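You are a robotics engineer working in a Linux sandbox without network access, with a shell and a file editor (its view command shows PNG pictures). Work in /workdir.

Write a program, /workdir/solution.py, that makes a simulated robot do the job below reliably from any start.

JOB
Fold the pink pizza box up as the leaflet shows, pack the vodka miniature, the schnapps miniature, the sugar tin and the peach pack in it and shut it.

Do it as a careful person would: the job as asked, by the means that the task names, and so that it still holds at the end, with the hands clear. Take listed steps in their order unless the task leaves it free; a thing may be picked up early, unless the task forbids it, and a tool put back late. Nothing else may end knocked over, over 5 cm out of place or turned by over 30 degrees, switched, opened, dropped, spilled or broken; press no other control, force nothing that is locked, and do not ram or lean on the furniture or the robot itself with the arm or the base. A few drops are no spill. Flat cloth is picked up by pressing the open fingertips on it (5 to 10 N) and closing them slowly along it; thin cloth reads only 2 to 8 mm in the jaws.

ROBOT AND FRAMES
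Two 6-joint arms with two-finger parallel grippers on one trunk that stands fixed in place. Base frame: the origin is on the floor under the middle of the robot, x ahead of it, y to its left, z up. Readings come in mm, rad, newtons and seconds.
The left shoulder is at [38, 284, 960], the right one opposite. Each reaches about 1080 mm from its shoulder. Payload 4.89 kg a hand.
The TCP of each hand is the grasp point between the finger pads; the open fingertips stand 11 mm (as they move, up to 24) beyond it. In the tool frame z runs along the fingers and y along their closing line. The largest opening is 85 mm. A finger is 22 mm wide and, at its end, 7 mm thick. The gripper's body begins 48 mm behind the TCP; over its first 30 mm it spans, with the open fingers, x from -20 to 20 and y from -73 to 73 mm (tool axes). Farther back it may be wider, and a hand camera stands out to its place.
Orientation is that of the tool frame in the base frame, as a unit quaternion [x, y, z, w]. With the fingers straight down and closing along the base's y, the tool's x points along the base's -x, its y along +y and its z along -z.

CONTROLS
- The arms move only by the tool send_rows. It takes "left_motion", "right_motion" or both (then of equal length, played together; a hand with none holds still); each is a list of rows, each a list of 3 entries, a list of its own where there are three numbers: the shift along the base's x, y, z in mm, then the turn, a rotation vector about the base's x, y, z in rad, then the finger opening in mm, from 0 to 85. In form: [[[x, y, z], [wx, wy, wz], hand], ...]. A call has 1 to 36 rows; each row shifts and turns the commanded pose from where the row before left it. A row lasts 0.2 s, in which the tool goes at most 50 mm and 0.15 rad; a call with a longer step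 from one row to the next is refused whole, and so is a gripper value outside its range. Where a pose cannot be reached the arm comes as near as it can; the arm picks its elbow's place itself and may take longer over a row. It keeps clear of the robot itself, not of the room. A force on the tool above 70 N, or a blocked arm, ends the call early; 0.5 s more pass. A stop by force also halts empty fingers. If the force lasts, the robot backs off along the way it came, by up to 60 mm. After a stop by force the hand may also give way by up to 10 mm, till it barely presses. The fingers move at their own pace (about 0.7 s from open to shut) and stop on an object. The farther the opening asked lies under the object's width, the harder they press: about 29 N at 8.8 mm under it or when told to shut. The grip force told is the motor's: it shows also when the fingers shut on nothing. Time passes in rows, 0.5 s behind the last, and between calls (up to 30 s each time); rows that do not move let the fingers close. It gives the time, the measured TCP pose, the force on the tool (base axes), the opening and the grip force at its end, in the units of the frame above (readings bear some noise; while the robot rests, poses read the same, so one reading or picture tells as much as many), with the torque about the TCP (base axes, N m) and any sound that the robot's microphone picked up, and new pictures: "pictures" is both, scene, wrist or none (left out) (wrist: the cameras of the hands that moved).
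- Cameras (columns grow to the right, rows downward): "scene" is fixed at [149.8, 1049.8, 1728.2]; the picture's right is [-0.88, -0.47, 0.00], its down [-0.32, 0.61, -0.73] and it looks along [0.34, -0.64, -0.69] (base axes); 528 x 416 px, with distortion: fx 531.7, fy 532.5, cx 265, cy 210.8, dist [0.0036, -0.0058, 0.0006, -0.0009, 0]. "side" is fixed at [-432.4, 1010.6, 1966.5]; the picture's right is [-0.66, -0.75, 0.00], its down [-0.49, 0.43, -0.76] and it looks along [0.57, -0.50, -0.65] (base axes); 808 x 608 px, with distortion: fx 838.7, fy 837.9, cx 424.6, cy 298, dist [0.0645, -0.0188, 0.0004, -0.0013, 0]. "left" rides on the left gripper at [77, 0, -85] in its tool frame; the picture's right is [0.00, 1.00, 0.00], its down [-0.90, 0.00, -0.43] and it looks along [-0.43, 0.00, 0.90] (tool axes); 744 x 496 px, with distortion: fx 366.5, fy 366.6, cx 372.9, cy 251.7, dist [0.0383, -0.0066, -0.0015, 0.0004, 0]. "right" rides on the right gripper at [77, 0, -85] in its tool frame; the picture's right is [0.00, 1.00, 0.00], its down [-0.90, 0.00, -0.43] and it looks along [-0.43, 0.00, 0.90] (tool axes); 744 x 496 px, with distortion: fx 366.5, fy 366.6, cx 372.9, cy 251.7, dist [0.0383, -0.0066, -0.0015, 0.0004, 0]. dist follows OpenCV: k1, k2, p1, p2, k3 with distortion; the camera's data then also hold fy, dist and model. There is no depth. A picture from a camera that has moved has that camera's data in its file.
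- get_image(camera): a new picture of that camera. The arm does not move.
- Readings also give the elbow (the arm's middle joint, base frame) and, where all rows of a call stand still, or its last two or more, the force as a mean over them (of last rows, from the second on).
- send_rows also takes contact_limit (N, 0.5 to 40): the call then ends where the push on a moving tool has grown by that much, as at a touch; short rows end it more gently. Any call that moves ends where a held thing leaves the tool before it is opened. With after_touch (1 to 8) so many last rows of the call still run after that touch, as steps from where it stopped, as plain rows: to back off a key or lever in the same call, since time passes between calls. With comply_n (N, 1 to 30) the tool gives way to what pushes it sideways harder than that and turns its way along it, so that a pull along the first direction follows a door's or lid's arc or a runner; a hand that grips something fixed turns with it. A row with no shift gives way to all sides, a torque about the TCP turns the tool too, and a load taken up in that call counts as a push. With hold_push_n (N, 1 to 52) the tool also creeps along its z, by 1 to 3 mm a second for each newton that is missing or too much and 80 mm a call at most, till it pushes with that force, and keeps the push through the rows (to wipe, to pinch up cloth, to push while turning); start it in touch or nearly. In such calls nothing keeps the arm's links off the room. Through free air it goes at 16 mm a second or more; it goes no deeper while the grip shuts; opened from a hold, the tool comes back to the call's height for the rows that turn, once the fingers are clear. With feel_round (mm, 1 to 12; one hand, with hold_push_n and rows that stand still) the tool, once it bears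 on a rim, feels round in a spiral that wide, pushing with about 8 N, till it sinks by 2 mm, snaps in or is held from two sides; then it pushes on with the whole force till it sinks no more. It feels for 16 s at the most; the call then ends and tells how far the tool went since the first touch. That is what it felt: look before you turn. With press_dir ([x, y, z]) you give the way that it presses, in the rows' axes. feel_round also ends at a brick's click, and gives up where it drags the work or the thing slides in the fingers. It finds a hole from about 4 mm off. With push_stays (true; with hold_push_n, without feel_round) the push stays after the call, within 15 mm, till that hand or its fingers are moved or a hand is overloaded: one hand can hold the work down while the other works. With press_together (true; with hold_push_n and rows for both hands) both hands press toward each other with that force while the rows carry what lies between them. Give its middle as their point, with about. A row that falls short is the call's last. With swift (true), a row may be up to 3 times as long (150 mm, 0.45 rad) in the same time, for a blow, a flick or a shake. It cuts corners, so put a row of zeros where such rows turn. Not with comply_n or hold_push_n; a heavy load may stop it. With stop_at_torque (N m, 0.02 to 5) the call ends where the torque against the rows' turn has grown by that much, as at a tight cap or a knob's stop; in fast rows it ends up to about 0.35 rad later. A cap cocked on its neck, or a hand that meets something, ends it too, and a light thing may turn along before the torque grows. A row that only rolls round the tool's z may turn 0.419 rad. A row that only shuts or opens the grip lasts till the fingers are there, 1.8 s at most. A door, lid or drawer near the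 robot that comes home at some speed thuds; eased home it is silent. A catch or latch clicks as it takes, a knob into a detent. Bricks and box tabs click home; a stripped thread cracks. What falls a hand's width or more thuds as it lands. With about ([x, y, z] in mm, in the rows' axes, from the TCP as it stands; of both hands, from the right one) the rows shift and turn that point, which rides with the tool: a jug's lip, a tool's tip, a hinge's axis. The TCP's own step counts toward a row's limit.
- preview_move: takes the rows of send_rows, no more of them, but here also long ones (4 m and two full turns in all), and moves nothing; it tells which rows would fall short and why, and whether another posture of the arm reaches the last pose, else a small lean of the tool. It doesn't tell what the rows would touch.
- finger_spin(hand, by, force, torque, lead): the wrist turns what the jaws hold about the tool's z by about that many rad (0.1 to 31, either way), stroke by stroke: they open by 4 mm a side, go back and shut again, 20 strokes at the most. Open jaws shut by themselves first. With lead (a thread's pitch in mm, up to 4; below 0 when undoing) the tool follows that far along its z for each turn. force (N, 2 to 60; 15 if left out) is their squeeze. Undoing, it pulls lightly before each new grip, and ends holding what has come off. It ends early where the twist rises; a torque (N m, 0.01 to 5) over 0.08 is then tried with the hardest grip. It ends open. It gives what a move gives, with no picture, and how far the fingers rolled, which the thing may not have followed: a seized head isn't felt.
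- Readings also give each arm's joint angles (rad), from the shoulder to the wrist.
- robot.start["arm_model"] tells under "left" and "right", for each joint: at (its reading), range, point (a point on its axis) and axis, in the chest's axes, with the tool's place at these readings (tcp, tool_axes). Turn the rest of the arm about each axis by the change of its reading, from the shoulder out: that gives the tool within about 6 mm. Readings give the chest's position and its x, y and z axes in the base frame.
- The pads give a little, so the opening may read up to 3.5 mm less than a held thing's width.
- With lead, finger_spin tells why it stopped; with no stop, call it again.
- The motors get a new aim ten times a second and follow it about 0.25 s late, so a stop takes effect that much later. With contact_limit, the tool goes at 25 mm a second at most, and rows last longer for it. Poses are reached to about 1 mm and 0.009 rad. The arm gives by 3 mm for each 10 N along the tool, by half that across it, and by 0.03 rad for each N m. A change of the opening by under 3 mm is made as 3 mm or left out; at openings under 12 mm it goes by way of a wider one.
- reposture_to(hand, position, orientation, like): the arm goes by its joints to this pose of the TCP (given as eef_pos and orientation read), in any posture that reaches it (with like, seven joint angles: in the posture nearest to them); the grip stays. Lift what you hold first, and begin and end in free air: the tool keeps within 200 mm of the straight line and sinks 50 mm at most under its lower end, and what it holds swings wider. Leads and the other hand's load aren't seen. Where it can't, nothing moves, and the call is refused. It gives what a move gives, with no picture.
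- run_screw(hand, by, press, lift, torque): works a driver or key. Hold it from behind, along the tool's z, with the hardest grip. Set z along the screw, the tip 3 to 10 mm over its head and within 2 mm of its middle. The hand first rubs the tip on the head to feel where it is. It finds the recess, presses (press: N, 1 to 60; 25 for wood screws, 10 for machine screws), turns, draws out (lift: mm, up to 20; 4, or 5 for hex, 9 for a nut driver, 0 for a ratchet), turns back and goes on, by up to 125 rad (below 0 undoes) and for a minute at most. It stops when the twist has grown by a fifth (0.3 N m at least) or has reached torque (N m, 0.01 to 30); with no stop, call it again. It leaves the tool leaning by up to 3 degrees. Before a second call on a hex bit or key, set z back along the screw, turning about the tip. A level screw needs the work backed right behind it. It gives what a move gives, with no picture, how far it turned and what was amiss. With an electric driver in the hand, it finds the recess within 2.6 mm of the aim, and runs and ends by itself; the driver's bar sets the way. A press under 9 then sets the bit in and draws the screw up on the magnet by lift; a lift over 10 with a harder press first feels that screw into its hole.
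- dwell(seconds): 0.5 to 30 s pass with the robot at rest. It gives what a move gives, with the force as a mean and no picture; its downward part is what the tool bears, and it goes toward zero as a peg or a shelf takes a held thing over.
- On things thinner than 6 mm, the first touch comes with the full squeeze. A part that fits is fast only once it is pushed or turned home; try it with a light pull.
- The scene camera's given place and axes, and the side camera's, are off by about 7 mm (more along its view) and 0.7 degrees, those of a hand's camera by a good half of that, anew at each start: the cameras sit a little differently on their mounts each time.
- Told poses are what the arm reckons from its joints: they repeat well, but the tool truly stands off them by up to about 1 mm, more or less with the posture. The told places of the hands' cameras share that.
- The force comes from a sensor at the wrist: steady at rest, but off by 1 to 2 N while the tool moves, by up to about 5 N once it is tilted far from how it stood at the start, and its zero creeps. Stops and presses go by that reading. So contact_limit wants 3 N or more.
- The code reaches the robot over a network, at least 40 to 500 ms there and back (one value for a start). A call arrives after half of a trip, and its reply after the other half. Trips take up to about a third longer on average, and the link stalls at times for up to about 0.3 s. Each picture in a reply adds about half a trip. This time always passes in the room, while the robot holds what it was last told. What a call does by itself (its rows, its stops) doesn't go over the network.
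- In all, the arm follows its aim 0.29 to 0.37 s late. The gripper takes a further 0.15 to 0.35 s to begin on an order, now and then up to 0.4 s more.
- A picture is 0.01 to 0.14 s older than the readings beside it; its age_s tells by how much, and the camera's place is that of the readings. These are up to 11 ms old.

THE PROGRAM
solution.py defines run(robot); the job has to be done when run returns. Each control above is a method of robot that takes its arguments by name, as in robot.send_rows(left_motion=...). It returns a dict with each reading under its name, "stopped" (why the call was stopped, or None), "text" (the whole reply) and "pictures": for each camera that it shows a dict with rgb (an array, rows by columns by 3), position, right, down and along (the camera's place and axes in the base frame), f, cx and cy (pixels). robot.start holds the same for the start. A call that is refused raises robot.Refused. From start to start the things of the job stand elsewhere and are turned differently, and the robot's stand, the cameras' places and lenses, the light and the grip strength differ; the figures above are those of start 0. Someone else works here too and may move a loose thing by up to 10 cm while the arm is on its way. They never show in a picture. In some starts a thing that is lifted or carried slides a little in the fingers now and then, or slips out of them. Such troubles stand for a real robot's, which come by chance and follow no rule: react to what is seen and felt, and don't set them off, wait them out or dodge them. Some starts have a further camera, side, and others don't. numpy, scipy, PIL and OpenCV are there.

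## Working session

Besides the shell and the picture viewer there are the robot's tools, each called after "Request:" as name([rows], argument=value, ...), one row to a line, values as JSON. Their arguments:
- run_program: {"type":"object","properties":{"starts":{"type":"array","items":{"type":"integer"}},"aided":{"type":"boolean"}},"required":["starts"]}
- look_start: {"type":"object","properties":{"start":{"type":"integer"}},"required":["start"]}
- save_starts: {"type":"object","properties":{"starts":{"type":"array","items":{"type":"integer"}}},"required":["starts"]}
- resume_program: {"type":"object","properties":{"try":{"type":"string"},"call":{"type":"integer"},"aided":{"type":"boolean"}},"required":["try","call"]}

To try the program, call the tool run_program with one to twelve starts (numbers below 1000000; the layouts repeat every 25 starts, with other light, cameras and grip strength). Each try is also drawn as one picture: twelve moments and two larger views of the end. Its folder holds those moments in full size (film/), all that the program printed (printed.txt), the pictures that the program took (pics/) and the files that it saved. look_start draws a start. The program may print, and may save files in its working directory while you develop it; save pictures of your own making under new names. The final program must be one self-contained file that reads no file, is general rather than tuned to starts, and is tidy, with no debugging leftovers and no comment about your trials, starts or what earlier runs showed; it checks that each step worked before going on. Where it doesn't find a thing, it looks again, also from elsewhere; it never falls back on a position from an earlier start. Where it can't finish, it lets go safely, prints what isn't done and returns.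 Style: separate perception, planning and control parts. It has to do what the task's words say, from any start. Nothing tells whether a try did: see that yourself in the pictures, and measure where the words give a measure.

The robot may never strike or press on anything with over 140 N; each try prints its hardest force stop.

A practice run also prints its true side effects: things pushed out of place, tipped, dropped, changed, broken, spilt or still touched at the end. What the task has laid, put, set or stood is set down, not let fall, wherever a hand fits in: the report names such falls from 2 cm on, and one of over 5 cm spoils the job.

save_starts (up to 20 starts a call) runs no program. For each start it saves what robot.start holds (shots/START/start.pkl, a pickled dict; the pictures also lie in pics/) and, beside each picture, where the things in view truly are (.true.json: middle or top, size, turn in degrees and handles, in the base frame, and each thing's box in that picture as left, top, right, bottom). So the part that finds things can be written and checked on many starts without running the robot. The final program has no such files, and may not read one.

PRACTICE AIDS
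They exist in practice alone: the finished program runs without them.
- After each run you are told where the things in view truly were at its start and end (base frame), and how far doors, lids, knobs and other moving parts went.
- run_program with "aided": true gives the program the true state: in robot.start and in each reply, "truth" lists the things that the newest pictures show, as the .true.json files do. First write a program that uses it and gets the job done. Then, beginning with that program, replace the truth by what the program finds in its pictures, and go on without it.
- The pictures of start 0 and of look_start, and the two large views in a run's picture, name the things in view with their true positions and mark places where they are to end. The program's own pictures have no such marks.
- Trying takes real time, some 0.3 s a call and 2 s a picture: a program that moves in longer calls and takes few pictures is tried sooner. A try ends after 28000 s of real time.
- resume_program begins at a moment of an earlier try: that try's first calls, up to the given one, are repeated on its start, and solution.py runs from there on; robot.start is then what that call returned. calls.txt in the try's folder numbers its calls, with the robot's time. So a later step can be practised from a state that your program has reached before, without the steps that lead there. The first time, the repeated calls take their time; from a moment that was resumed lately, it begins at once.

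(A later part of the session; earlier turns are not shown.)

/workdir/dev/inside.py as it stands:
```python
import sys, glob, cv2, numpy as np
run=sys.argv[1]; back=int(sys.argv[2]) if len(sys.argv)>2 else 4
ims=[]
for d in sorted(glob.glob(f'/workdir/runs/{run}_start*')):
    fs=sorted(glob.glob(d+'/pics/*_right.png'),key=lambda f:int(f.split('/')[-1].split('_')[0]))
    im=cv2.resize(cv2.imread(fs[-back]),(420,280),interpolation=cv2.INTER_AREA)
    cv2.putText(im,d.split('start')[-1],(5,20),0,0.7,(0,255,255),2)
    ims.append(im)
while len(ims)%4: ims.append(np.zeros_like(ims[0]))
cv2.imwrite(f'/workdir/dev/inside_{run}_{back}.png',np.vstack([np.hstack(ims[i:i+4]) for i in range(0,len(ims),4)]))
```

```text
truly, at the start (base frame, mm): pink pizza box middle [671.0, 263.0, 741.0], turned 36.0 degrees; vodka miniature middle [678.0, -27.0, 750.0], turned 3.0 degrees; pink pizza box inside top [670.0, 264.0, 743.0], turned 36.0 degrees; schnapps miniature middle [793.0, -112.0, 750.0], turned -17.0 degrees; sugar tin middle [936.0, 70.0, 750.0], turned -35.0 degrees; peach pack middle [912.0, -45.0, 750.0], turned -23.0 degrees; pink pizza box back wall middle [603.0, 357.0, 741.0], turned to -0.0 degrees (shut 90.0, open 0.0); pink pizza box lid middle [538.0, 447.0, 741.0], turned to 0.0 degrees (shut 90.0, open 0.0); pink pizza box right back ear middle [705.0, 430.0, 741.0], turned to 0.0 degrees (shut 90.0, open 0.0); pink pizza box right lid wing middle [630.0, 518.0, 741.0], turned to 0.0 degrees (shut 90.0, open 0.0); pink pizza box left back ear middle [501.0, 283.0, 741.0], turned to 0.0 degrees (shut 90.0, open 0.0); pink pizza box right side middle [773.0, 337.0, 741.0], turned to 0.0 degrees (shut 90.0, open 0.0); pink pizza box left lid wing middle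 [442.0, 381.0, 741.0], turned to 0.0 degrees (shut 90.0, open 0.0); pink pizza box left side middle [569.0, 189.0, 741.0], turned to 0.0 degrees (shut 90.0, open 0.0); pink pizza box lid flap middle [475.0, 533.0, 741.0], turned to 0.0 degrees (shut 90.0, open 0.0); pink pizza box front wall middle [739.0, 169.0, 741.0], turned to -0.0 degrees (shut 90.0, open 0.0)
truly, at the end (base frame, mm): pink pizza box middle [710.0, 195.0, 741.0], turned 36.0 degrees; vodka miniature middle [659.0, 208.0, 753.0], turned -54.0 degrees; pink pizza box inside top [709.0, 196.0, 743.0], turned 36.0 degrees; schnapps miniature middle [696.0, 154.0, 753.0], turned -53.0 degrees; sugar tin middle [720.0, 257.0, 753.0], turned -6.0 degrees; pink pizza box left side middle [628.0, 134.0, 766.0], turned to 89.8 degrees (shut 90.0, open 0.0); pink pizza box left lid wing middle [630.0, 141.0, 770.0], turned to 93.0 degrees (shut 90.0, open 0.0); pink pizza box left front ear middle [704.0, 81.0, 766.0], turned to 89.6 degrees (shut 90.0, open 0.0)
truly, parts that move: pink pizza box back wall turns from 90 (shut) to 0 (open) degrees: -0 at the start, -0.1 to 90.5 on the way, 87.5 at the end; pink pizza box lid turns from 90 (shut) to 0 (open) degrees: 0 at the start, 0 to 93.4 on the way, 93.4 at the end; pink pizza box right back ear turns from 90 (shut) to 0 (open) degrees: 0 at the start, -42.2 to 152.7 on the way, 89.7 at the end; pink pizza box right lid wing turns from 90 (shut) to 0 (open) degrees: 0 at the start, 0 to 159.9 on the way, 94.3 at the end; pink pizza box left back ear turns from 90 (shut) to 0 (open) degrees: 0 at the start, -36.8 to 156.3 on the way, 89.4 at the end; pink pizza box right side turns from 90 (shut) to 0 (open) degrees: 0 at the start, 0 to 150.2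 on the way, 90.3 at the end; pink pizza box left lid wing turns from 90 (shut) to 0 (open) degrees: 0 at the start, 0 to 157.9 on the way, 93 at the end; pink pizza box left side turns from 90 (shut) to 0 (open) degrees: 0 at the start, 0 to 148.8 on the way, 89.8 at the end
The box is folded, packed and shut.

start 420: the program ran to its end; ended at 1035 s after 385 calls; force stops 0; side effects: none; picture: runs/076_start420/film.png
truly, at the start (base frame, mm): pink pizza box middle [789.0, 142.0, 741.0], turned 45.0 degrees; vodka miniature middle [866.0, -138.0, 750.0], turned -68.0 degrees; pink pizza box inside top [788.0, 143.0, 743.0], turned 45.0 degrees; schnapps miniature middle [857.0, -274.0, 750.0], turned -2.0 degrees; sugar tin middle [1012.0, -24.0, 750.0], turned 147.0 degrees; peach pack middle [1012.0, -170.0, 750.0], turned -57.0 degrees; pink pizza box left lid wing middle [544.0, 224.0, 741.0], turned to 0.0 degrees (shut 90.0, open 0.0); pink pizza box lid middle [629.0, 303.0, 741.0], turned to 0.0 degrees (shut 90.0, open 0.0); pink pizza box lid flap middle [554.0, 379.0, 741.0], turned to 0.0 degrees (shut 90.0, open 0.0); pink pizza box left back ear middle [618.0, 135.0, 741.0], turned to 0.0 degrees (shut 90.0, open 0.0); pink pizza box back wall middle [707.0, 224.0, 741.0], turned to -0.0 degrees (shut 90.0, open 0.0); pink pizza box right lid wing middle [709.0, 387.0, 741.0], turned to 0.0 degrees (shut 90.0, open 0.0); pink pizza box right back ear middle [797.0, 313.0, 741.0], turned to 0.0 degrees (shut 90.0, open 0.0); pink pizza box left side middle [699.0, 53.0, 741.0], turned to 0.0 degrees (shut 90.0, open 0.0); pink pizza box right side middle [878.0, 230.0, 741.0], turned to 0.0 degrees (shut 90.0, open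 0.0); pink pizza box left front ear middle [782.0, -30.0, 741.0], turned to -0.0 degrees (shut 90.0, open 0.0)
truly, at the end (base frame, mm): pink pizza box middle [783.0, 137.0, 741.0], turned 44.0 degrees; vodka miniature middle [732.0, 144.0, 753.0], turned -46.0 degrees; schnapps miniature middle [775.0, 96.0, 753.0], turned 134.0 degrees; sugar tin middle [786.0, 201.0, 753.0], turned -167.0 degrees; peach pack middle [838.0, 154.0, 753.0], turned -46.0 degrees; pink pizza box left side middle [710.0, 66.0, 766.0], turned to 90.0 degrees (shut 90.0, open 0.0); pink pizza box left lid wing middle [712.0, 74.0, 770.0], turned to 94.1 degrees (shut 90.0, open 0.0); pink pizza box left back ear middle [669.0, 149.0, 766.0], turned to 89.4 degrees (shut 90.0, open 0.0)
truly, parts that move: pink pizza box left lid wing turns from 90 (shut) to 0 (open) degrees: 0 at the start, 0 to 159.7 on the way, 94.1 at the end; pink pizza box lid turns from 90 (shut) to 0 (open) degrees: 0 at the start, 0 to 93.4 on the way, 93.4 at the end; pink pizza box lid flap turns from 90 (shut) to 0 (open) degrees: 0 at the start, 0 to 126.7 on the way, 86.3 at the end; pink pizza box left back ear turns from 90 (shut) to 0 (open) degrees: 0 at the start, -32.1 to 156 on the way, 89.4 at the end; pink pizza box back wall turns from 90 (shut) to 0 (open) degrees: -0 at the start, -0 to 90.6 on the way, 87.5 at the end; pink pizza box right lid wing turns from 90 (shut) to 0 (open) degrees: 0 at the start, 0 to 158.3 on the way, 93.3 at the end; pink pizza box right back ear turns from 90 (shut) to 0 (open) degrees: 0 at the start, -28.9 to 154.7 on the way, 91 at the end; pink pizza box left side turns from 90 (shut) to 0 (open) degrees: 0 at the start, 0 to 147.7 on the way, 90 at the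 end
The box is folded, packed and shut.

start 421: the program ran to its end; ended at 961 s after 373 calls; force stops 0; side effects: none; picture: runs/076_start421/film.png
truly, at the start (base frame, mm): pink pizza box middle [706.0, 195.0, 741.0], turned 52.0 degrees; vodka miniature middle [685.0, -90.0, 750.0], turned -45.0 degrees; pink pizza box inside top [704.0, 196.0, 743.0], turned 52.0 degrees; schnapps miniature middle [779.0, -239.0, 750.0], turned -142.0 degrees; sugar tin middle [855.0, -57.0, 750.0], turned -68.0 degrees; peach pack middle [1020.0, -137.0, 750.0], turned 84.0 degrees; pink pizza box lid middle [527.0, 335.0, 741.0], turned to 0.0 degrees (shut 90.0, open 0.0); pink pizza box back wall middle [614.0, 267.0, 741.0], turned to -0.0 degrees (shut 90.0, open 0.0); pink pizza box left lid wing middle [452.0, 246.0, 741.0], turned to 0.0 degrees (shut 90.0, open 0.0); pink pizza box left back ear middle [537.0, 167.0, 741.0], turned to 0.0 degrees (shut 90.0, open 0.0); pink pizza box lid flap middle [443.0, 401.0, 741.0], turned to 0.0 degrees (shut 90.0, open 0.0); pink pizza box right lid wing middle [595.0, 429.0, 741.0], turned to 0.0 degrees (shut 90.0, open 0.0); pink pizza box right back ear middle [692.0, 366.0, 741.0], turned to 0.0 degrees (shut 90.0, open 0.0); pink pizza box left side middle [628.0, 96.0, 741.0], turned to 0.0 degrees (shut 90.0, open 0.0); pink pizza box right side middle [783.0, 295.0, 741.0], turned to 0.0 degrees (shut 90.0, open 0.0); pink pizza box front wall middle [797.0, 124.0, 741.0], turned to -0.0 degrees (shut 90.0, open 0.0)
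truly, at the end (base frame, mm): pink pizza box middle [704.0, 193.0, 741.0], turned 52.0 degrees; vodka miniature middle [653.0, 188.0, 753.0], turned -37.0 degrees; pink pizza box inside top [703.0, 194.0, 743.0], turned 52.0 degrees; schnapps miniature middle [702.0, 148.0, 753.0], turned -37.0 degrees; sugar tin middle [698.0, 256.0, 753.0], turned -15.0 degrees; pink pizza box left side middle [642.0, 113.0, 766.0], turned to 89.7 degrees (shut 90.0, open 0.0); pink pizza box left lid wing middle [642.0, 120.0, 770.0], turned to 94.3 degrees (shut 90.0, open 0.0); pink pizza box left back ear middle [589.0, 189.0, 766.0], turned to 89.4 degrees (shut 90.0, open 0.0); pink pizza box left front ear middle [730.0, 82.0, 766.0], turned to 89.6 degrees (shut 90.0, open 0.0)
truly, parts that move: pink pizza box lid turns from 90 (shut) to 0 (open) degrees: 0 at the start, 0 to 93.5 on the way, 93.4 at the end; pink pizza box back wall turns from 90 (shut) to 0 (open) degrees: -0 at the start, -0 to 90.5 on the way, 87.5 at the end; pink pizza box left lid wing turns from 90 (shut) to 0 (open) degrees: 0 at the start, 0 to 159.9 on the way, 94.3 at the end; pink pizza box left back ear turns from 90 (shut) to 0 (open) degrees: 0 at the start, -37.6 to 153.5 on the way, 89.4 at the end; pink pizza box lid flap turns from 90 (shut) to 0 (open) degrees: 0 at the start, 0 to 130 on the way, 86.3 at the end; pink pizza box right lid wing turns from 90 (shut) to 0 (open) degrees: 0 at the start, 0 to 159.8 on the way, 94.2 at the end; pink pizza box right back ear turns from 90 (shut) to 0 (open) degrees: 0 at the start, -30.1 to 154.4 on the way, 90.8 at the end; pink pizza box left side turns from 90 (shut) to 0 (open) degrees: 0 at the start, 0 to 149 on the way, 89.7 at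 the end
The box is folded, packed and shut.

start 422: the program ran to its end; ended at 959 s after 385 calls; force stops 0; side effects: none; picture: runs/076_start422/film.png
truly, at the start (base frame, mm): pink pizza box middle [743.0, 137.0, 741.0], turned 57.0 degrees; vodka miniature middle [796.0, -128.0, 750.0], turned -129.0 degrees; pink pizza box inside top [742.0, 138.0, 743.0], turned 57.0 degrees; schnapps miniature middle [868.0, -295.0, 750.0], turned 92.0 degrees; sugar tin middle [979.0, -9.0, 750.0], turned -86.0 degrees; peach pack middle [977.0, -141.0, 750.0], turned -89.0 degrees; pink pizza box right back ear middle [715.0, 306.0, 741.0], turned to 0.0 degrees (shut 90.0, open 0.0); pink pizza box right lid wing middle [614.0, 360.0, 741.0], turned to 0.0 degrees (shut 90.0, open 0.0); pink pizza box right side middle [812.0, 243.0, 741.0], turned to 0.0 degrees (shut 90.0, open 0.0); pink pizza box back wall middle [646.0, 200.0, 741.0], turned to -0.0 degrees (shut 90.0, open 0.0); pink pizza box lid middle [553.0, 261.0, 741.0], turned to 0.0 degrees (shut 90.0, open 0.0); leaflet middle [1006.0, 353.0, 873.0], turned -60.0 degrees; pink pizza box lid flap middle [464.0, 319.0, 741.0], turned to 0.0 degrees (shut 90.0, open 0.0); pink pizza box right front ear middle [910.0, 178.0, 741.0], turned to -0.0 degrees (shut 90.0, open 0.0); pink pizza box left back ear middle [577.0, 94.0, 741.0], turned to 0.0 degrees (shut 90.0, open 0.0); pink pizza box left lid wing middle [487.0, 165.0, 741.0], turned to 0.0 degrees (shut 90.0, open 0.0)
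truly, at the end (base frame, mm): pink pizza box middle [736.0, 134.0, 741.0], turned 58.0 degrees; vodka miniature middle [685.0, 127.0, 753.0], turned -32.0 degrees; pink pizza box inside top [735.0, 135.0, 743.0], turned 58.0 degrees; schnapps miniature middle [736.0, 90.0, 753.0], turned 148.0 degrees; sugar tin middle [723.0, 195.0, 753.0], turned -40.0 degrees; peach pack middle [784.0, 162.0, 753.0], turned -32.0 degrees; pink pizza box left side middle [682.0, 48.0, 766.0], turned to 89.4 degrees (shut 90.0, open 0.0); pink pizza box left lid wing middle [682.0, 57.0, 770.0], turned to 97.4 degrees (shut 90.0, open 0.0); pink pizza box left back ear middle [622.0, 119.0, 766.0], turned to 89.4 degrees (shut 90.0, open 0.0); pink pizza box left front ear middle [772.0, 26.0, 766.0], turned to 89.6 degrees (shut 90.0, open 0.0); pink pizza box back wall middle [658.0, 184.0, 766.0], turned to 87.5 degrees (shut 90.0, open 0.0)
truly, parts that move: pink pizza box right back ear turns from 90 (shut) to 0 (open) degrees: 0 at the start, -34.6 to 154.2 on the way, 90.6 at the end; pink pizza box right lid wing turns from 90 (shut) to 0 (open) degrees: 0 at the start, 0 to 160.8 on the way, 94.9 at the end; pink pizza box right side turns from 90 (shut) to 0 (open) degrees: 0 at the start, 0 to 148.3 on the way, 89.4 at the end; pink pizza box back wall turns from 90 (shut) to 0 (open) degrees: -0 at the start, -0 to 90.6 on the way, 87.5 at the end; pink pizza box lid turns from 90 (shut) to 0 (open) degrees: 0 at the start, 0 to 93.3 on the way, 93.3 at the end; pink pizza box lid flap turns from 90 (shut) to 0 (open) degrees: 0 at the start, 0 to 130.3 on the way, 86.4 at the end; pink pizza box right front ear turns from 90 (shut) to 0 (open) degrees: -0 at the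 start, -34.7 to 137.3 on the way, 89.6 at the end; pink pizza box left back ear turns from 90 (shut) to 0 (open) degrees: 0 at the start, -31.8 to 155 on the way, 89.4 at the end
Trying to lock the front wall: the inner wall did not go down.
The box is folded, packed and shut.

start 423: the program ran to its end; ended at 939 s after 369 calls; force stops 0; side effects: none; picture: runs/076_start423/film.png
truly, at the start (base frame, mm): pink pizza box middle [748.0, 101.0, 741.0], turned 51.0 degrees; vodka miniature middle [864.0, -159.0, 750.0], turned 16.0 degrees; pink pizza box inside top [746.0, 102.0, 743.0], turned 51.0 degrees; schnapps miniature middle [825.0, -287.0, 750.0], turned 114.0 degrees; sugar tin middle [1000.0, -70.0, 750.0], turned 35.0 degrees; peach pack middle [987.0, -176.0, 750.0], turned -118.0 degrees; pink pizza box left lid wing middle [495.0, 154.0, 741.0], turned to 0.0 degrees (shut 90.0, open 0.0); pink pizza box lid middle [570.0, 243.0, 741.0], turned to 0.0 degrees (shut 90.0, open 0.0); pink pizza box left back ear middle [578.0, 75.0, 741.0], turned to 0.0 degrees (shut 90.0, open 0.0); pink pizza box back wall middle [657.0, 173.0, 741.0], turned to -0.0 degrees (shut 90.0, open 0.0); pink pizza box lid flap middle [487.0, 310.0, 741.0], turned to 0.0 degrees (shut 90.0, open 0.0); pink pizza box right lid wing middle [640.0, 336.0, 741.0], turned to 0.0 degrees (shut 90.0, open 0.0); pink pizza box left side middle [669.0, 2.0, 741.0], turned to 0.0 degrees (shut 90.0, open 0.0); pink pizza box right back ear middle [736.0, 271.0, 741.0], turned to 0.0 degrees (shut 90.0, open 0.0); pink pizza box left front ear middle [760.0, -71.0, 741.0], turned to -0.0 degrees (shut 90.0, open 0.0); pink pizza box right side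 middle [827.0, 199.0, 741.0], turned to 0.0 degrees (shut 90.0, open 0.0)
truly, at the end (base frame, mm): pink pizza box middle [742.0, 98.0, 741.0], turned 52.0 degrees; vodka miniature middle [692.0, 96.0, 753.0], turned -38.0 degrees; pink pizza box inside top [741.0, 99.0, 743.0], turned 52.0 degrees; schnapps miniature middle [742.0, 52.0, 753.0], turned 142.0 degrees; sugar tin middle [738.0, 158.0, 753.0], turned 77.0 degrees; peach pack middle [794.0, 120.0, 753.0], turned -38.0 degrees; pink pizza box left side middle [679.0, 18.0, 766.0], turned to 89.8 degrees (shut 90.0, open 0.0); pink pizza box left lid wing middle [681.0, 27.0, 770.0], turned to 98.8 degrees (shut 90.0, open 0.0); pink pizza box left back ear middle [627.0, 95.0, 766.0], turned to 89.4 degrees (shut 90.0, open 0.0); pink pizza box left front ear middle [767.0, -14.0, 766.0], turned to 89.6 degrees (shut 90.0, open 0.0); pink pizza box back wall middle [670.0, 156.0, 766.0], turned to 87.5 degrees (shut 90.0, open 0.0); pink pizza box lid middle [737.0, 102.0, 789.0], turned to 93.2 degrees (shut 90.0, open 0.0)
truly, parts that move: pink pizza box left lid wing turns from 90 (shut) to 0 (open) degrees: 0 at the start, 0 to 167.2 on the way, 98.8 at the end; pink pizza box lid turns from 90 (shut) to 0 (open) degrees: 0 at the start, 0 to 93.2 on the way, 93.2 at the end; pink pizza box left back ear turns from 90 (shut) to 0 (open) degrees: 0 at the start, -41.1 to 153.8 on the way, 89.4 at the end; pink pizza box back wall turns from 90 (shut) to 0 (open) degrees: -0 at the start, -0 to 90.5 on the way, 87.5 at the end; pink pizza box lid flap turns from 90 (shut) to 0 (open) degrees: 0 at the start, 0 to 131.1 on the way, 86.5 at the end; pink pizza box right lid wing turns from 90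 (shut) to 0 (open) degrees: 0 at the start, 0 to 159.2 on the way, 93.9 at the end; pink pizza box left side turns from 90 (shut) to 0 (open) degrees: 0 at the start, 0 to 149.8 on the way, 89.8 at the end; pink pizza box right back ear turns from 90 (shut) to 0 (open) degrees: 0 at the start, -38.4 to 154.3 on the way, 90.8 at the end
The box is folded, packed and shut.

start 424: the program ran to its end; ended at 1045 s after 386 calls; force stops 0; side effects: none; picture: runs/076_start424/film.png
truly, at the start (base frame, mm): pink pizza box middle [563.0, 278.0, 741.0], turned 41.0 degrees; vodka miniature middle [598.0, -5.0, 750.0], turned -74.0 degrees; pink pizza box inside top [562.0, 280.0, 743.0], turned 41.0 degrees; schnapps miniature middle [719.0, -121.0, 750.0], turned 34.0 degrees; sugar tin middle [847.0, 168.0, 750.0], turned 134.0 degrees; peach pack middle [842.0, 54.0, 750.0], turned -150.0 degrees; leaflet middle [842.0, 469.0, 873.0], turned -57.0 degrees; pink pizza box right side middle [658.0, 362.0, 741.0], turned to 0.0 degrees (shut 90.0, open 0.0); pink pizza box right back ear middle [581.0, 448.0, 741.0], turned to 0.0 degrees (shut 90.0, open 0.0); pink pizza box right front ear middle [735.0, 273.0, 741.0], turned to -0.0 degrees (shut 90.0, open 0.0); pink pizza box left front ear middle [546.0, 107.0, 741.0], turned to -0.0 degrees (shut 90.0, open 0.0); pink pizza box back wall middle [486.0, 366.0, 741.0], turned to -0.0 degrees (shut 90.0, open 0.0); pink pizza box right lid wing middle [498.0, 528.0, 741.0], turned to 0.0 degrees (shut 90.0, open 0.0); pink pizza box front wall middle [640.0, 191.0, 741.0], turned to -0.0 degrees (shut 90.0, open 0.0); pink pizza box inner wall middle [677.0, 149.0, 741.0], turned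 to 0.0 degrees (shut 90.0, open 0.0); pink pizza box wall top middle [658.0, 170.0, 741.0], turned to -0.0 degrees (shut 90.0, open 0.0)
truly, at the end (base frame, mm): pink pizza box middle [621.0, 204.0, 741.0], turned 42.0 degrees; vodka miniature middle [571.0, 211.0, 753.0], turned -48.0 degrees; pink pizza box inside top [620.0, 206.0, 743.0], turned 42.0 degrees; schnapps miniature middle [611.0, 161.0, 753.0], turned 132.0 degrees; sugar tin middle [626.0, 267.0, 753.0], turned 167.0 degrees; peach pack middle [676.0, 218.0, 753.0], turned 132.0 degrees; pink pizza box left side middle [545.0, 137.0, 766.0], turned to 89.9 degrees (shut 90.0, open 0.0); pink pizza box left front ear middle [626.0, 90.0, 766.0], turned to 89.6 degrees (shut 90.0, open 0.0); pink pizza box left lid wing middle [547.0, 144.0, 770.0], turned to 93.8 degrees (shut 90.0, open 0.0); pink pizza box wall top middle [680.0, 138.0, 791.0], turned to 89.2 degrees (shut 90.0, open 0.0); pink pizza box left back ear middle [507.0, 221.0, 766.0], turned to 89.4 degrees (shut 90.0, open 0.0); pink pizza box right back ear middle [618.0, 320.0, 766.0], turned to 89.4 degrees (shut 90.0, open 0.0); pink pizza box front wall middle [682.0, 136.0, 766.0], turned to 89.4 degrees (shut 90.0, open 0.0); pink pizza box lid flap middle [674.0, 144.0, 769.0], turned to 86.6 degrees (shut 90.0, open 0.0); pink pizza box inner wall middle [677.0, 141.0, 767.0], turned to 90.0 degrees (shut 90.0, open 0.0); pink pizza box back wall middle [560.0, 274.0, 766.0], turned to 87.5 degrees (shut 90.0, open 0.0)
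truly, parts that move: pink pizza box right side turns from 90 (shut) to 0 (open) degrees: 0 at the start, 0 to 149.6 on the way, 89.8 at the end; pink pizza box right back ear turns from 90 (shut) to 0 (open) degrees: 0 at the start, -40.1 to 153.6 on the way, 89.4 at the end; pink pizza box right front ear turns from 90 (shut) to 0 (open) degrees: -0 at the start, -40.1 to 138.1 on the way, 89.6 at the end; pink pizza box left front ear turns from 90 (shut) to 0 (open) degrees: -0 at the start, -44.7 to 140 on the way, 89.6 at the end; pink pizza box back wall turns from 90 (shut) to 0 (open) degrees: -0 at the start, -0 to 90.6 on the way, 87.5 at the end; pink pizza box right lid wing turns from 90 (shut) to 0 (open) degrees: 0 at the start, 0 to 159.8 on the way, 94.2 at the end; pink pizza box front wall turns from 90 (shut) to 0 (open) degrees: -0 at the start, -0 to 90.8 on the way, 89.4 at the end; pink pizza box inner wall turns from 90 (shut) to 0 (open) degrees: 0 at the start, 0 to 109.8 on the way, 90 at the end
The box is folded, packed and shut.
```

```bash
cd /workdir && cmp solution.py dev/solution_076.py && echo same && python3 dev/inside.py 076 4 && python3 dev/inside.py 076 1 && ls -la dev/inside_076_*.png && wc solution.py
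```

```text
same
-rw-r--r-- 1 agent agent 1883247 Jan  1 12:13 dev/inside_076_1.png
-rw-r--r-- 1 agent agent 2032740 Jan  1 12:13 dev/inside_076_4.png
 1517  8840 72173 solution.py
```

View /workdir/dev/inside_076_4.png

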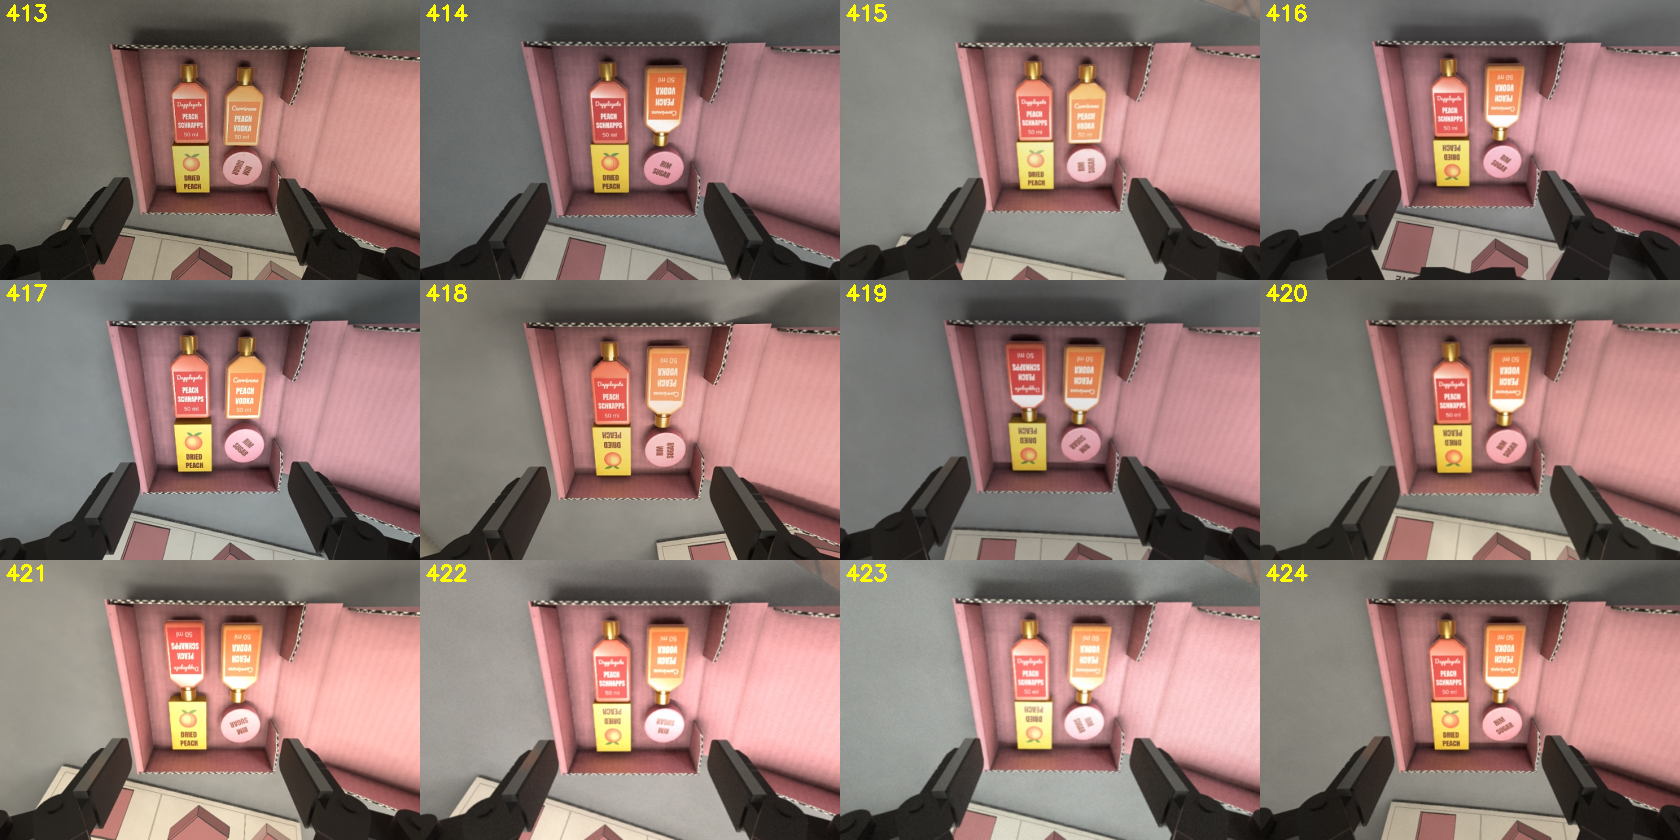

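View /workdir/dev/inside_076_1.png

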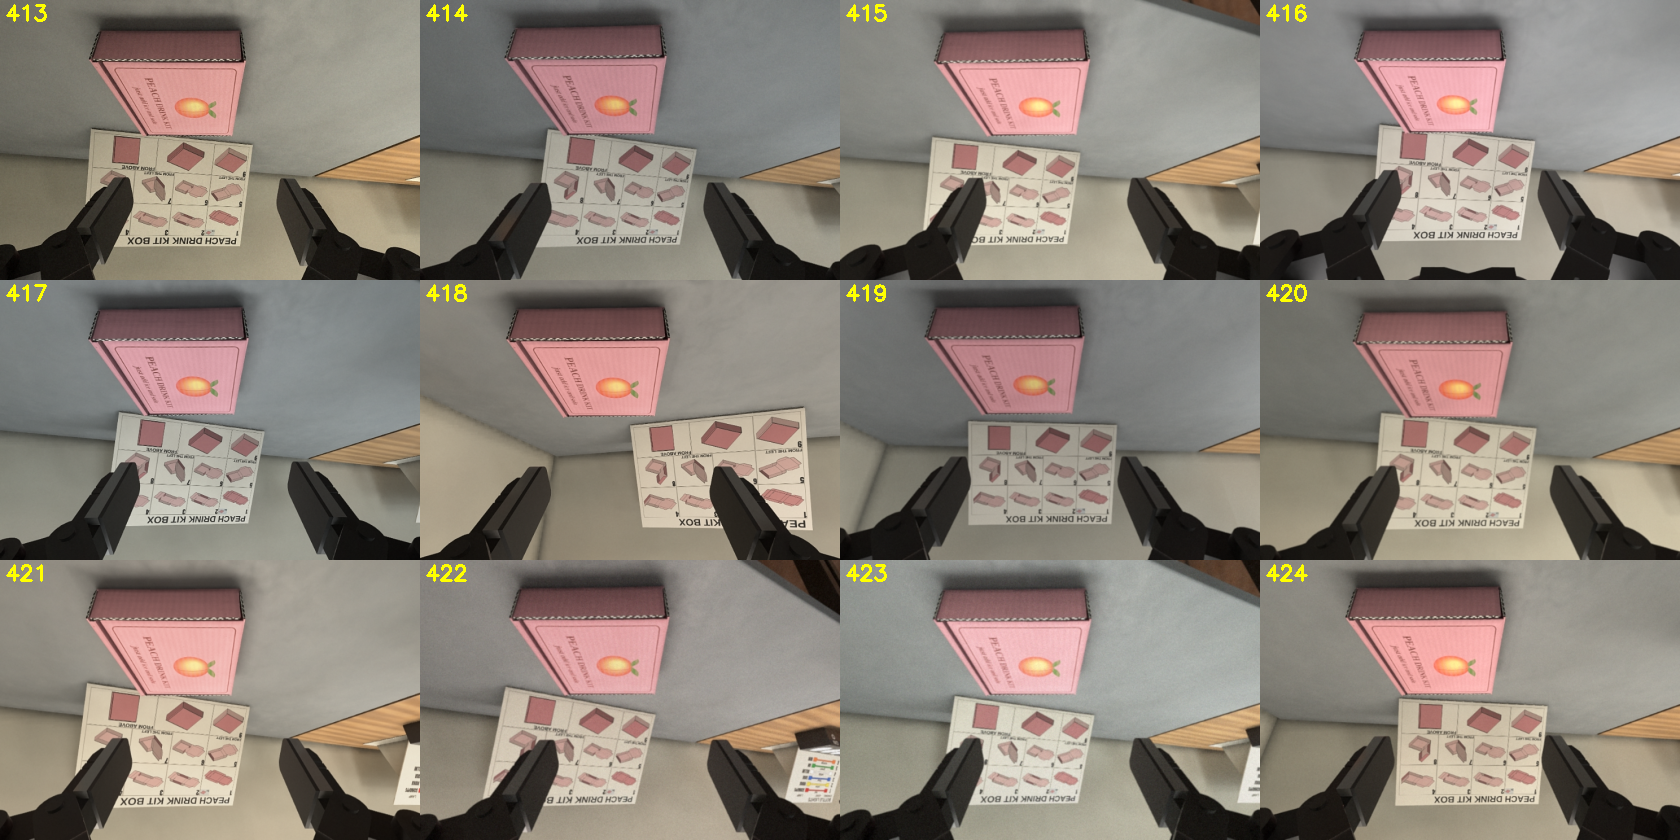

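Request:
run_program(starts=[400,401,402,403,404,405,406,407,408,409,410,411], aided=false)

```text
start 400: the program ran to its end; ended at 939 s after 369 calls; force stops 0; side effects: none; picture: runs/077_start400/film.png
truly, at the start (base frame, mm): pink pizza box middle [626.0, 184.0, 741.0], turned 46.0 degrees; vodka miniature middle [709.0, -117.0, 750.0], turned 136.0 degrees; pink pizza box inside top [625.0, 185.0, 743.0], turned 46.0 degrees; schnapps miniature middle [769.0, -263.0, 750.0], turned 128.0 degrees; sugar tin middle [922.0, -61.0, 750.0], turned -158.0 degrees; peach pack middle [816.0, -144.0, 750.0], turned 95.0 degrees; pink pizza box left back ear middle [455.0, 175.0, 741.0], turned to 0.0 degrees (shut 90.0, open 0.0); pink pizza box left side middle [538.0, 94.0, 741.0], turned to 0.0 degrees (shut 90.0, open 0.0); pink pizza box back wall middle [543.0, 265.0, 741.0], turned to -0.0 degrees (shut 90.0, open 0.0); pink pizza box left lid wing middle [380.0, 263.0, 741.0], turned to 0.0 degrees (shut 90.0, open 0.0); pink pizza box left front ear middle [622.0, 12.0, 741.0], turned to -0.0 degrees (shut 90.0, open 0.0); pink pizza box lid middle [464.0, 343.0, 741.0], turned to 0.0 degrees (shut 90.0, open 0.0); pink pizza box front wall middle [709.0, 102.0, 741.0], turned to -0.0 degrees (shut 90.0, open 0.0); pink pizza box right back ear middle [632.0, 355.0, 741.0], turned to 0.0 degrees (shut 90.0, open 0.0); pink pizza box right side middle [715.0, 274.0, 741.0], turned to 0.0 degrees (shut 90.0, open 0.0); pink pizza box wall top middle [729.0, 83.0, 741.0], turned to -0.0 degrees (shut 90.0, open 0.0)
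truly, at the end (base frame, mm): pink pizza box middle [622.0, 181.0, 741.0], turned 45.0 degrees; vodka miniature middle [570.0, 182.0, 753.0], turned 136.0 degrees; pink pizza box inside top [621.0, 183.0, 743.0], turned 45.0 degrees; schnapps miniature middle [614.0, 137.0, 753.0], turned 136.0 degrees; sugar tin middle [625.0, 244.0, 753.0], turned -125.0 degrees; peach pack middle [677.0, 199.0, 753.0], turned 136.0 degrees; pink pizza box left side middle [551.0, 109.0, 766.0], turned to 90.0 degrees (shut 90.0, open 0.0); pink pizza box left lid wing middle [552.0, 116.0, 769.0], turned to 94.7 degrees (shut 90.0, open 0.0); pink pizza box left front ear middle [634.0, 68.0, 766.0], turned to 89.6 degrees (shut 90.0, open 0.0); pink pizza box left back ear middle [507.0, 191.0, 766.0], turned to 89.4 degrees (shut 90.0, open 0.0); pink pizza box wall top middle [685.0, 119.0, 791.0], turned to 89.3 degrees (shut 90.0, open 0.0); pink pizza box inner wall middle [682.0, 122.0, 767.0], turned to 89.9 degrees (shut 90.0, open 0.0); pink pizza box lid flap middle [679.0, 125.0, 766.0], turned to 86.0 degrees (shut 90.0, open 0.0); pink pizza box front wall middle [687.0, 117.0, 766.0], turned to 89.4 degrees (shut 90.0, open 0.0); pink pizza box lid middle [617.0, 186.0, 789.0], turned to 93.7 degrees (shut 90.0, open 0.0); pink pizza box right back ear middle [611.0, 296.0, 766.0], turned to 89.4 degrees (shut 90.0, open 0.0)
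truly, parts that move: pink pizza box left back ear turns from 90 (shut) to 0 (open) degrees: 0 at the start, -48.7 to 154.4 on the way, 89.4 at the end; pink pizza box left side turns from 90 (shut) to 0 (open) degrees: 0 at the start, 0 to 151.8 on the way, 90 at the end; pink pizza box back wall turns from 90 (shut) to 0 (open) degrees: -0 at the start, -0 to 90.6 on the way, 87.5 at the end; pink pizza box left lid wing turns from 90 (shut) to 0 (open) degrees: 0 at the start, 0 to 160.4 on the way, 94.7 at the end; pink pizza box left front ear turns from 90 (shut) to 0 (open) degrees: -0 at the start, -48.7 to 139.6 on the way, 89.6 at the end; pink pizza box lid turns from 90 (shut) to 0 (open) degrees: 0 at the start, 0 to 93.8 on the way, 93.7 at the end; pink pizza box front wall turns from 90 (shut) to 0 (open) degrees: -0 at the start, -0 to 90.6 on the way, 89.4 at the end; pink pizza box right back ear turns from 90 (shut) to 0 (open) degrees: 0 at the start, -38.6 to 154.7 on the way, 89.4 at the end
The box is folded, packed and shut.

start 401: the program ran to its end; ended at 1087 s after 400 calls; force stops 0; side effects: none; picture: runs/077_start401/film.png
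truly, at the start (base frame, mm): pink pizza box middle [648.0, 249.0, 741.0], turned 32.0 degrees; vodka miniature middle [822.0, -150.0, 750.0], turned -161.0 degrees; pink pizza box inside top [647.0, 250.0, 743.0], turned 32.0 degrees; schnapps miniature middle [714.0, -136.0, 750.0], turned 91.0 degrees; sugar tin middle [822.0, -13.0, 750.0], turned -41.0 degrees; peach pack middle [994.0, 17.0, 750.0], turned -37.0 degrees; pink pizza box right back ear middle [695.0, 413.0, 741.0], turned to 0.0 degrees (shut 90.0, open 0.0); pink pizza box back wall middle [587.0, 348.0, 741.0], turned to -0.0 degrees (shut 90.0, open 0.0); pink pizza box right side middle [755.0, 315.0, 741.0], turned to 0.0 degrees (shut 90.0, open 0.0); pink pizza box right lid wing middle [626.0, 506.0, 741.0], turned to 0.0 degrees (shut 90.0, open 0.0); pink pizza box lid middle [529.0, 442.0, 741.0], turned to 0.0 degrees (shut 90.0, open 0.0); leaflet middle [906.0, 453.0, 873.0], turned -60.0 degrees; pink pizza box left back ear middle [480.0, 281.0, 741.0], turned to 0.0 degrees (shut 90.0, open 0.0); pink pizza box left side middle [540.0, 183.0, 741.0], turned to 0.0 degrees (shut 90.0, open 0.0); pink pizza box left lid wing middle [428.0, 384.0, 741.0], turned to 0.0 degrees (shut 90.0, open 0.0); pink pizza box front wall middle [709.0, 150.0, 741.0], turned to -0.0 degrees (shut 90.0, open 0.0)
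truly, at the end (base frame, mm): pink pizza box middle [692.0, 168.0, 741.0], turned 33.0 degrees; vodka miniature middle [641.0, 181.0, 753.0], turned -57.0 degrees; pink pizza box inside top [692.0, 170.0, 743.0], turned 33.0 degrees; schnapps miniature middle [675.0, 127.0, 753.0], turned 123.0 degrees; sugar tin middle [708.0, 229.0, 753.0], turned -8.0 degrees; peach pack middle [748.0, 172.0, 753.0], turned -56.0 degrees; pink pizza box left side middle [607.0, 113.0, 766.0], turned to 90.0 degrees (shut 90.0, open 0.0); pink pizza box left lid wing middle [610.0, 120.0, 770.0], turned to 93.4 degrees (shut 90.0, open 0.0); pink pizza box left front ear middle [680.0, 55.0, 766.0], turned to 89.6 degrees (shut 90.0, open 0.0); pink pizza box left back ear middle [582.0, 203.0, 766.0], turned to 89.4 degrees (shut 90.0, open 0.0); pink pizza box wall top middle [740.0, 94.0, 791.0], turned to 88.8 degrees (shut 90.0, open 0.0); pink pizza box front wall middle [742.0, 91.0, 766.0], turned to 89.4 degrees (shut 90.0, open 0.0); pink pizza box inner wall middle [738.0, 97.0, 767.0], turned to 90.4 degrees (shut 90.0, open 0.0); pink pizza box lid flap middle [736.0, 101.0, 767.0], turned to 86.2 degrees (shut 90.0, open 0.0)
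truly, parts that move: pink pizza box right back ear turns from 90 (shut) to 0 (open) degrees: 0 at the start, -31.6 to 154.6 on the way, 91.1 at the end; pink pizza box back wall turns from 90 (shut) to 0 (open) degrees: -0 at the start, -0 to 90.6 on the way, 87.5 at the end; pink pizza box right side turns from 90 (shut) to 0 (open) degrees: 0 at the start, 0 to 147.6 on the way, 90 at the end; pink pizza box right lid wing turns from 90 (shut) to 0 (open) degrees: 0 at the start, 0 to 159.9 on the way, 94.3 at the end; pink pizza box lid turns from 90 (shut) to 0 (open) degrees: 0 at the start, 0 to 93.5 on the way, 93.5 at the end; pink pizza box left back ear turns from 90 (shut) to 0 (open) degrees: 0 at the start, -37.3 to 155.4 on the way, 89.4 at the end; pink pizza box left side turns from 90 (shut) to 0 (open) degrees: 0 at the start, 0 to 148.9 on the way, 90 at the end; pink pizza box left lid wing turns from 90 (shut) to 0 (open) degrees: 0 at the start, 0 to 158.3 on the way, 93.4 at the end
The box is folded, packed and shut.

start 402: the program ran to its end; ended at 1084 s after 377 calls; force stops 0; side effects: none; picture: runs/077_start402/film.png
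truly, at the start (base frame, mm): pink pizza box middle [730.0, 126.0, 741.0], turned 23.0 degrees; vodka miniature middle [959.0, -20.0, 750.0], turned 129.0 degrees; pink pizza box inside top [729.0, 127.0, 743.0], turned 23.0 degrees; schnapps miniature middle [770.0, -223.0, 750.0], turned 35.0 degrees; sugar tin middle [981.0, -220.0, 750.0], turned -5.0 degrees; peach pack middle [878.0, -170.0, 750.0], turned 7.0 degrees; pink pizza box left back ear middle [569.0, 183.0, 741.0], turned to 0.0 degrees (shut 90.0, open 0.0); pink pizza box left lid wing middle [533.0, 293.0, 741.0], turned to 0.0 degrees (shut 90.0, open 0.0); pink pizza box left side middle [614.0, 77.0, 741.0], turned to 0.0 degrees (shut 90.0, open 0.0); pink pizza box back wall middle [685.0, 233.0, 741.0], turned to -0.0 degrees (shut 90.0, open 0.0); pink pizza box lid middle [641.0, 335.0, 741.0], turned to 0.0 degrees (shut 90.0, open 0.0); pink pizza box left front ear middle [660.0, -32.0, 741.0], turned to -0.0 degrees (shut 90.0, open 0.0); pink pizza box lid flap middle [600.0, 433.0, 741.0], turned to 0.0 degrees (shut 90.0, open 0.0); pink pizza box inner wall middle [797.0, -32.0, 741.0], turned to 0.0 degrees (shut 90.0, open 0.0); pink pizza box wall top middle [786.0, -7.0, 741.0], turned to -0.0 degrees (shut 90.0, open 0.0); pink pizza box right back ear middle [801.0, 282.0, 741.0], turned to 0.0 degrees (shut 90.0, open 0.0)
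truly, at the end (base frame, mm): pink pizza box middle [737.0, 96.0, 741.0], turned 23.0 degrees; vodka miniature middle [689.0, 118.0, 753.0], turned 113.0 degrees; pink pizza box inside top [736.0, 97.0, 743.0], turned 23.0 degrees; pink pizza box left side middle [644.0, 55.0, 766.0], turned to 89.8 degrees (shut 90.0, open 0.0); pink pizza box left lid wing middle [648.0, 61.0, 770.0], turned to 93.6 degrees (shut 90.0, open 0.0); pink pizza box left front ear middle [706.0, -14.0, 766.0], turned to 89.6 degrees (shut 90.0, open 0.0); pink pizza box left back ear middle [634.0, 147.0, 766.0], turned to 89.4 degrees (shut 90.0, open 0.0); pink pizza box wall top middle [772.0, 14.0, 791.0], turned to 87.7 degrees (shut 90.0, open 0.0); pink pizza box lid flap middle [769.0, 22.0, 768.0], turned to 86.4 degrees (shut 90.0, open 0.0); pink pizza box inner wall middle [771.0, 18.0, 767.0], turned to 91.4 degrees (shut 90.0, open 0.0); pink pizza box front wall middle [773.0, 11.0, 766.0], turned to 89.4 degrees (shut 90.0, open 0.0); pink pizza box lid middle [734.0, 102.0, 789.0], turned to 93.2 degrees (shut 90.0, open 0.0)
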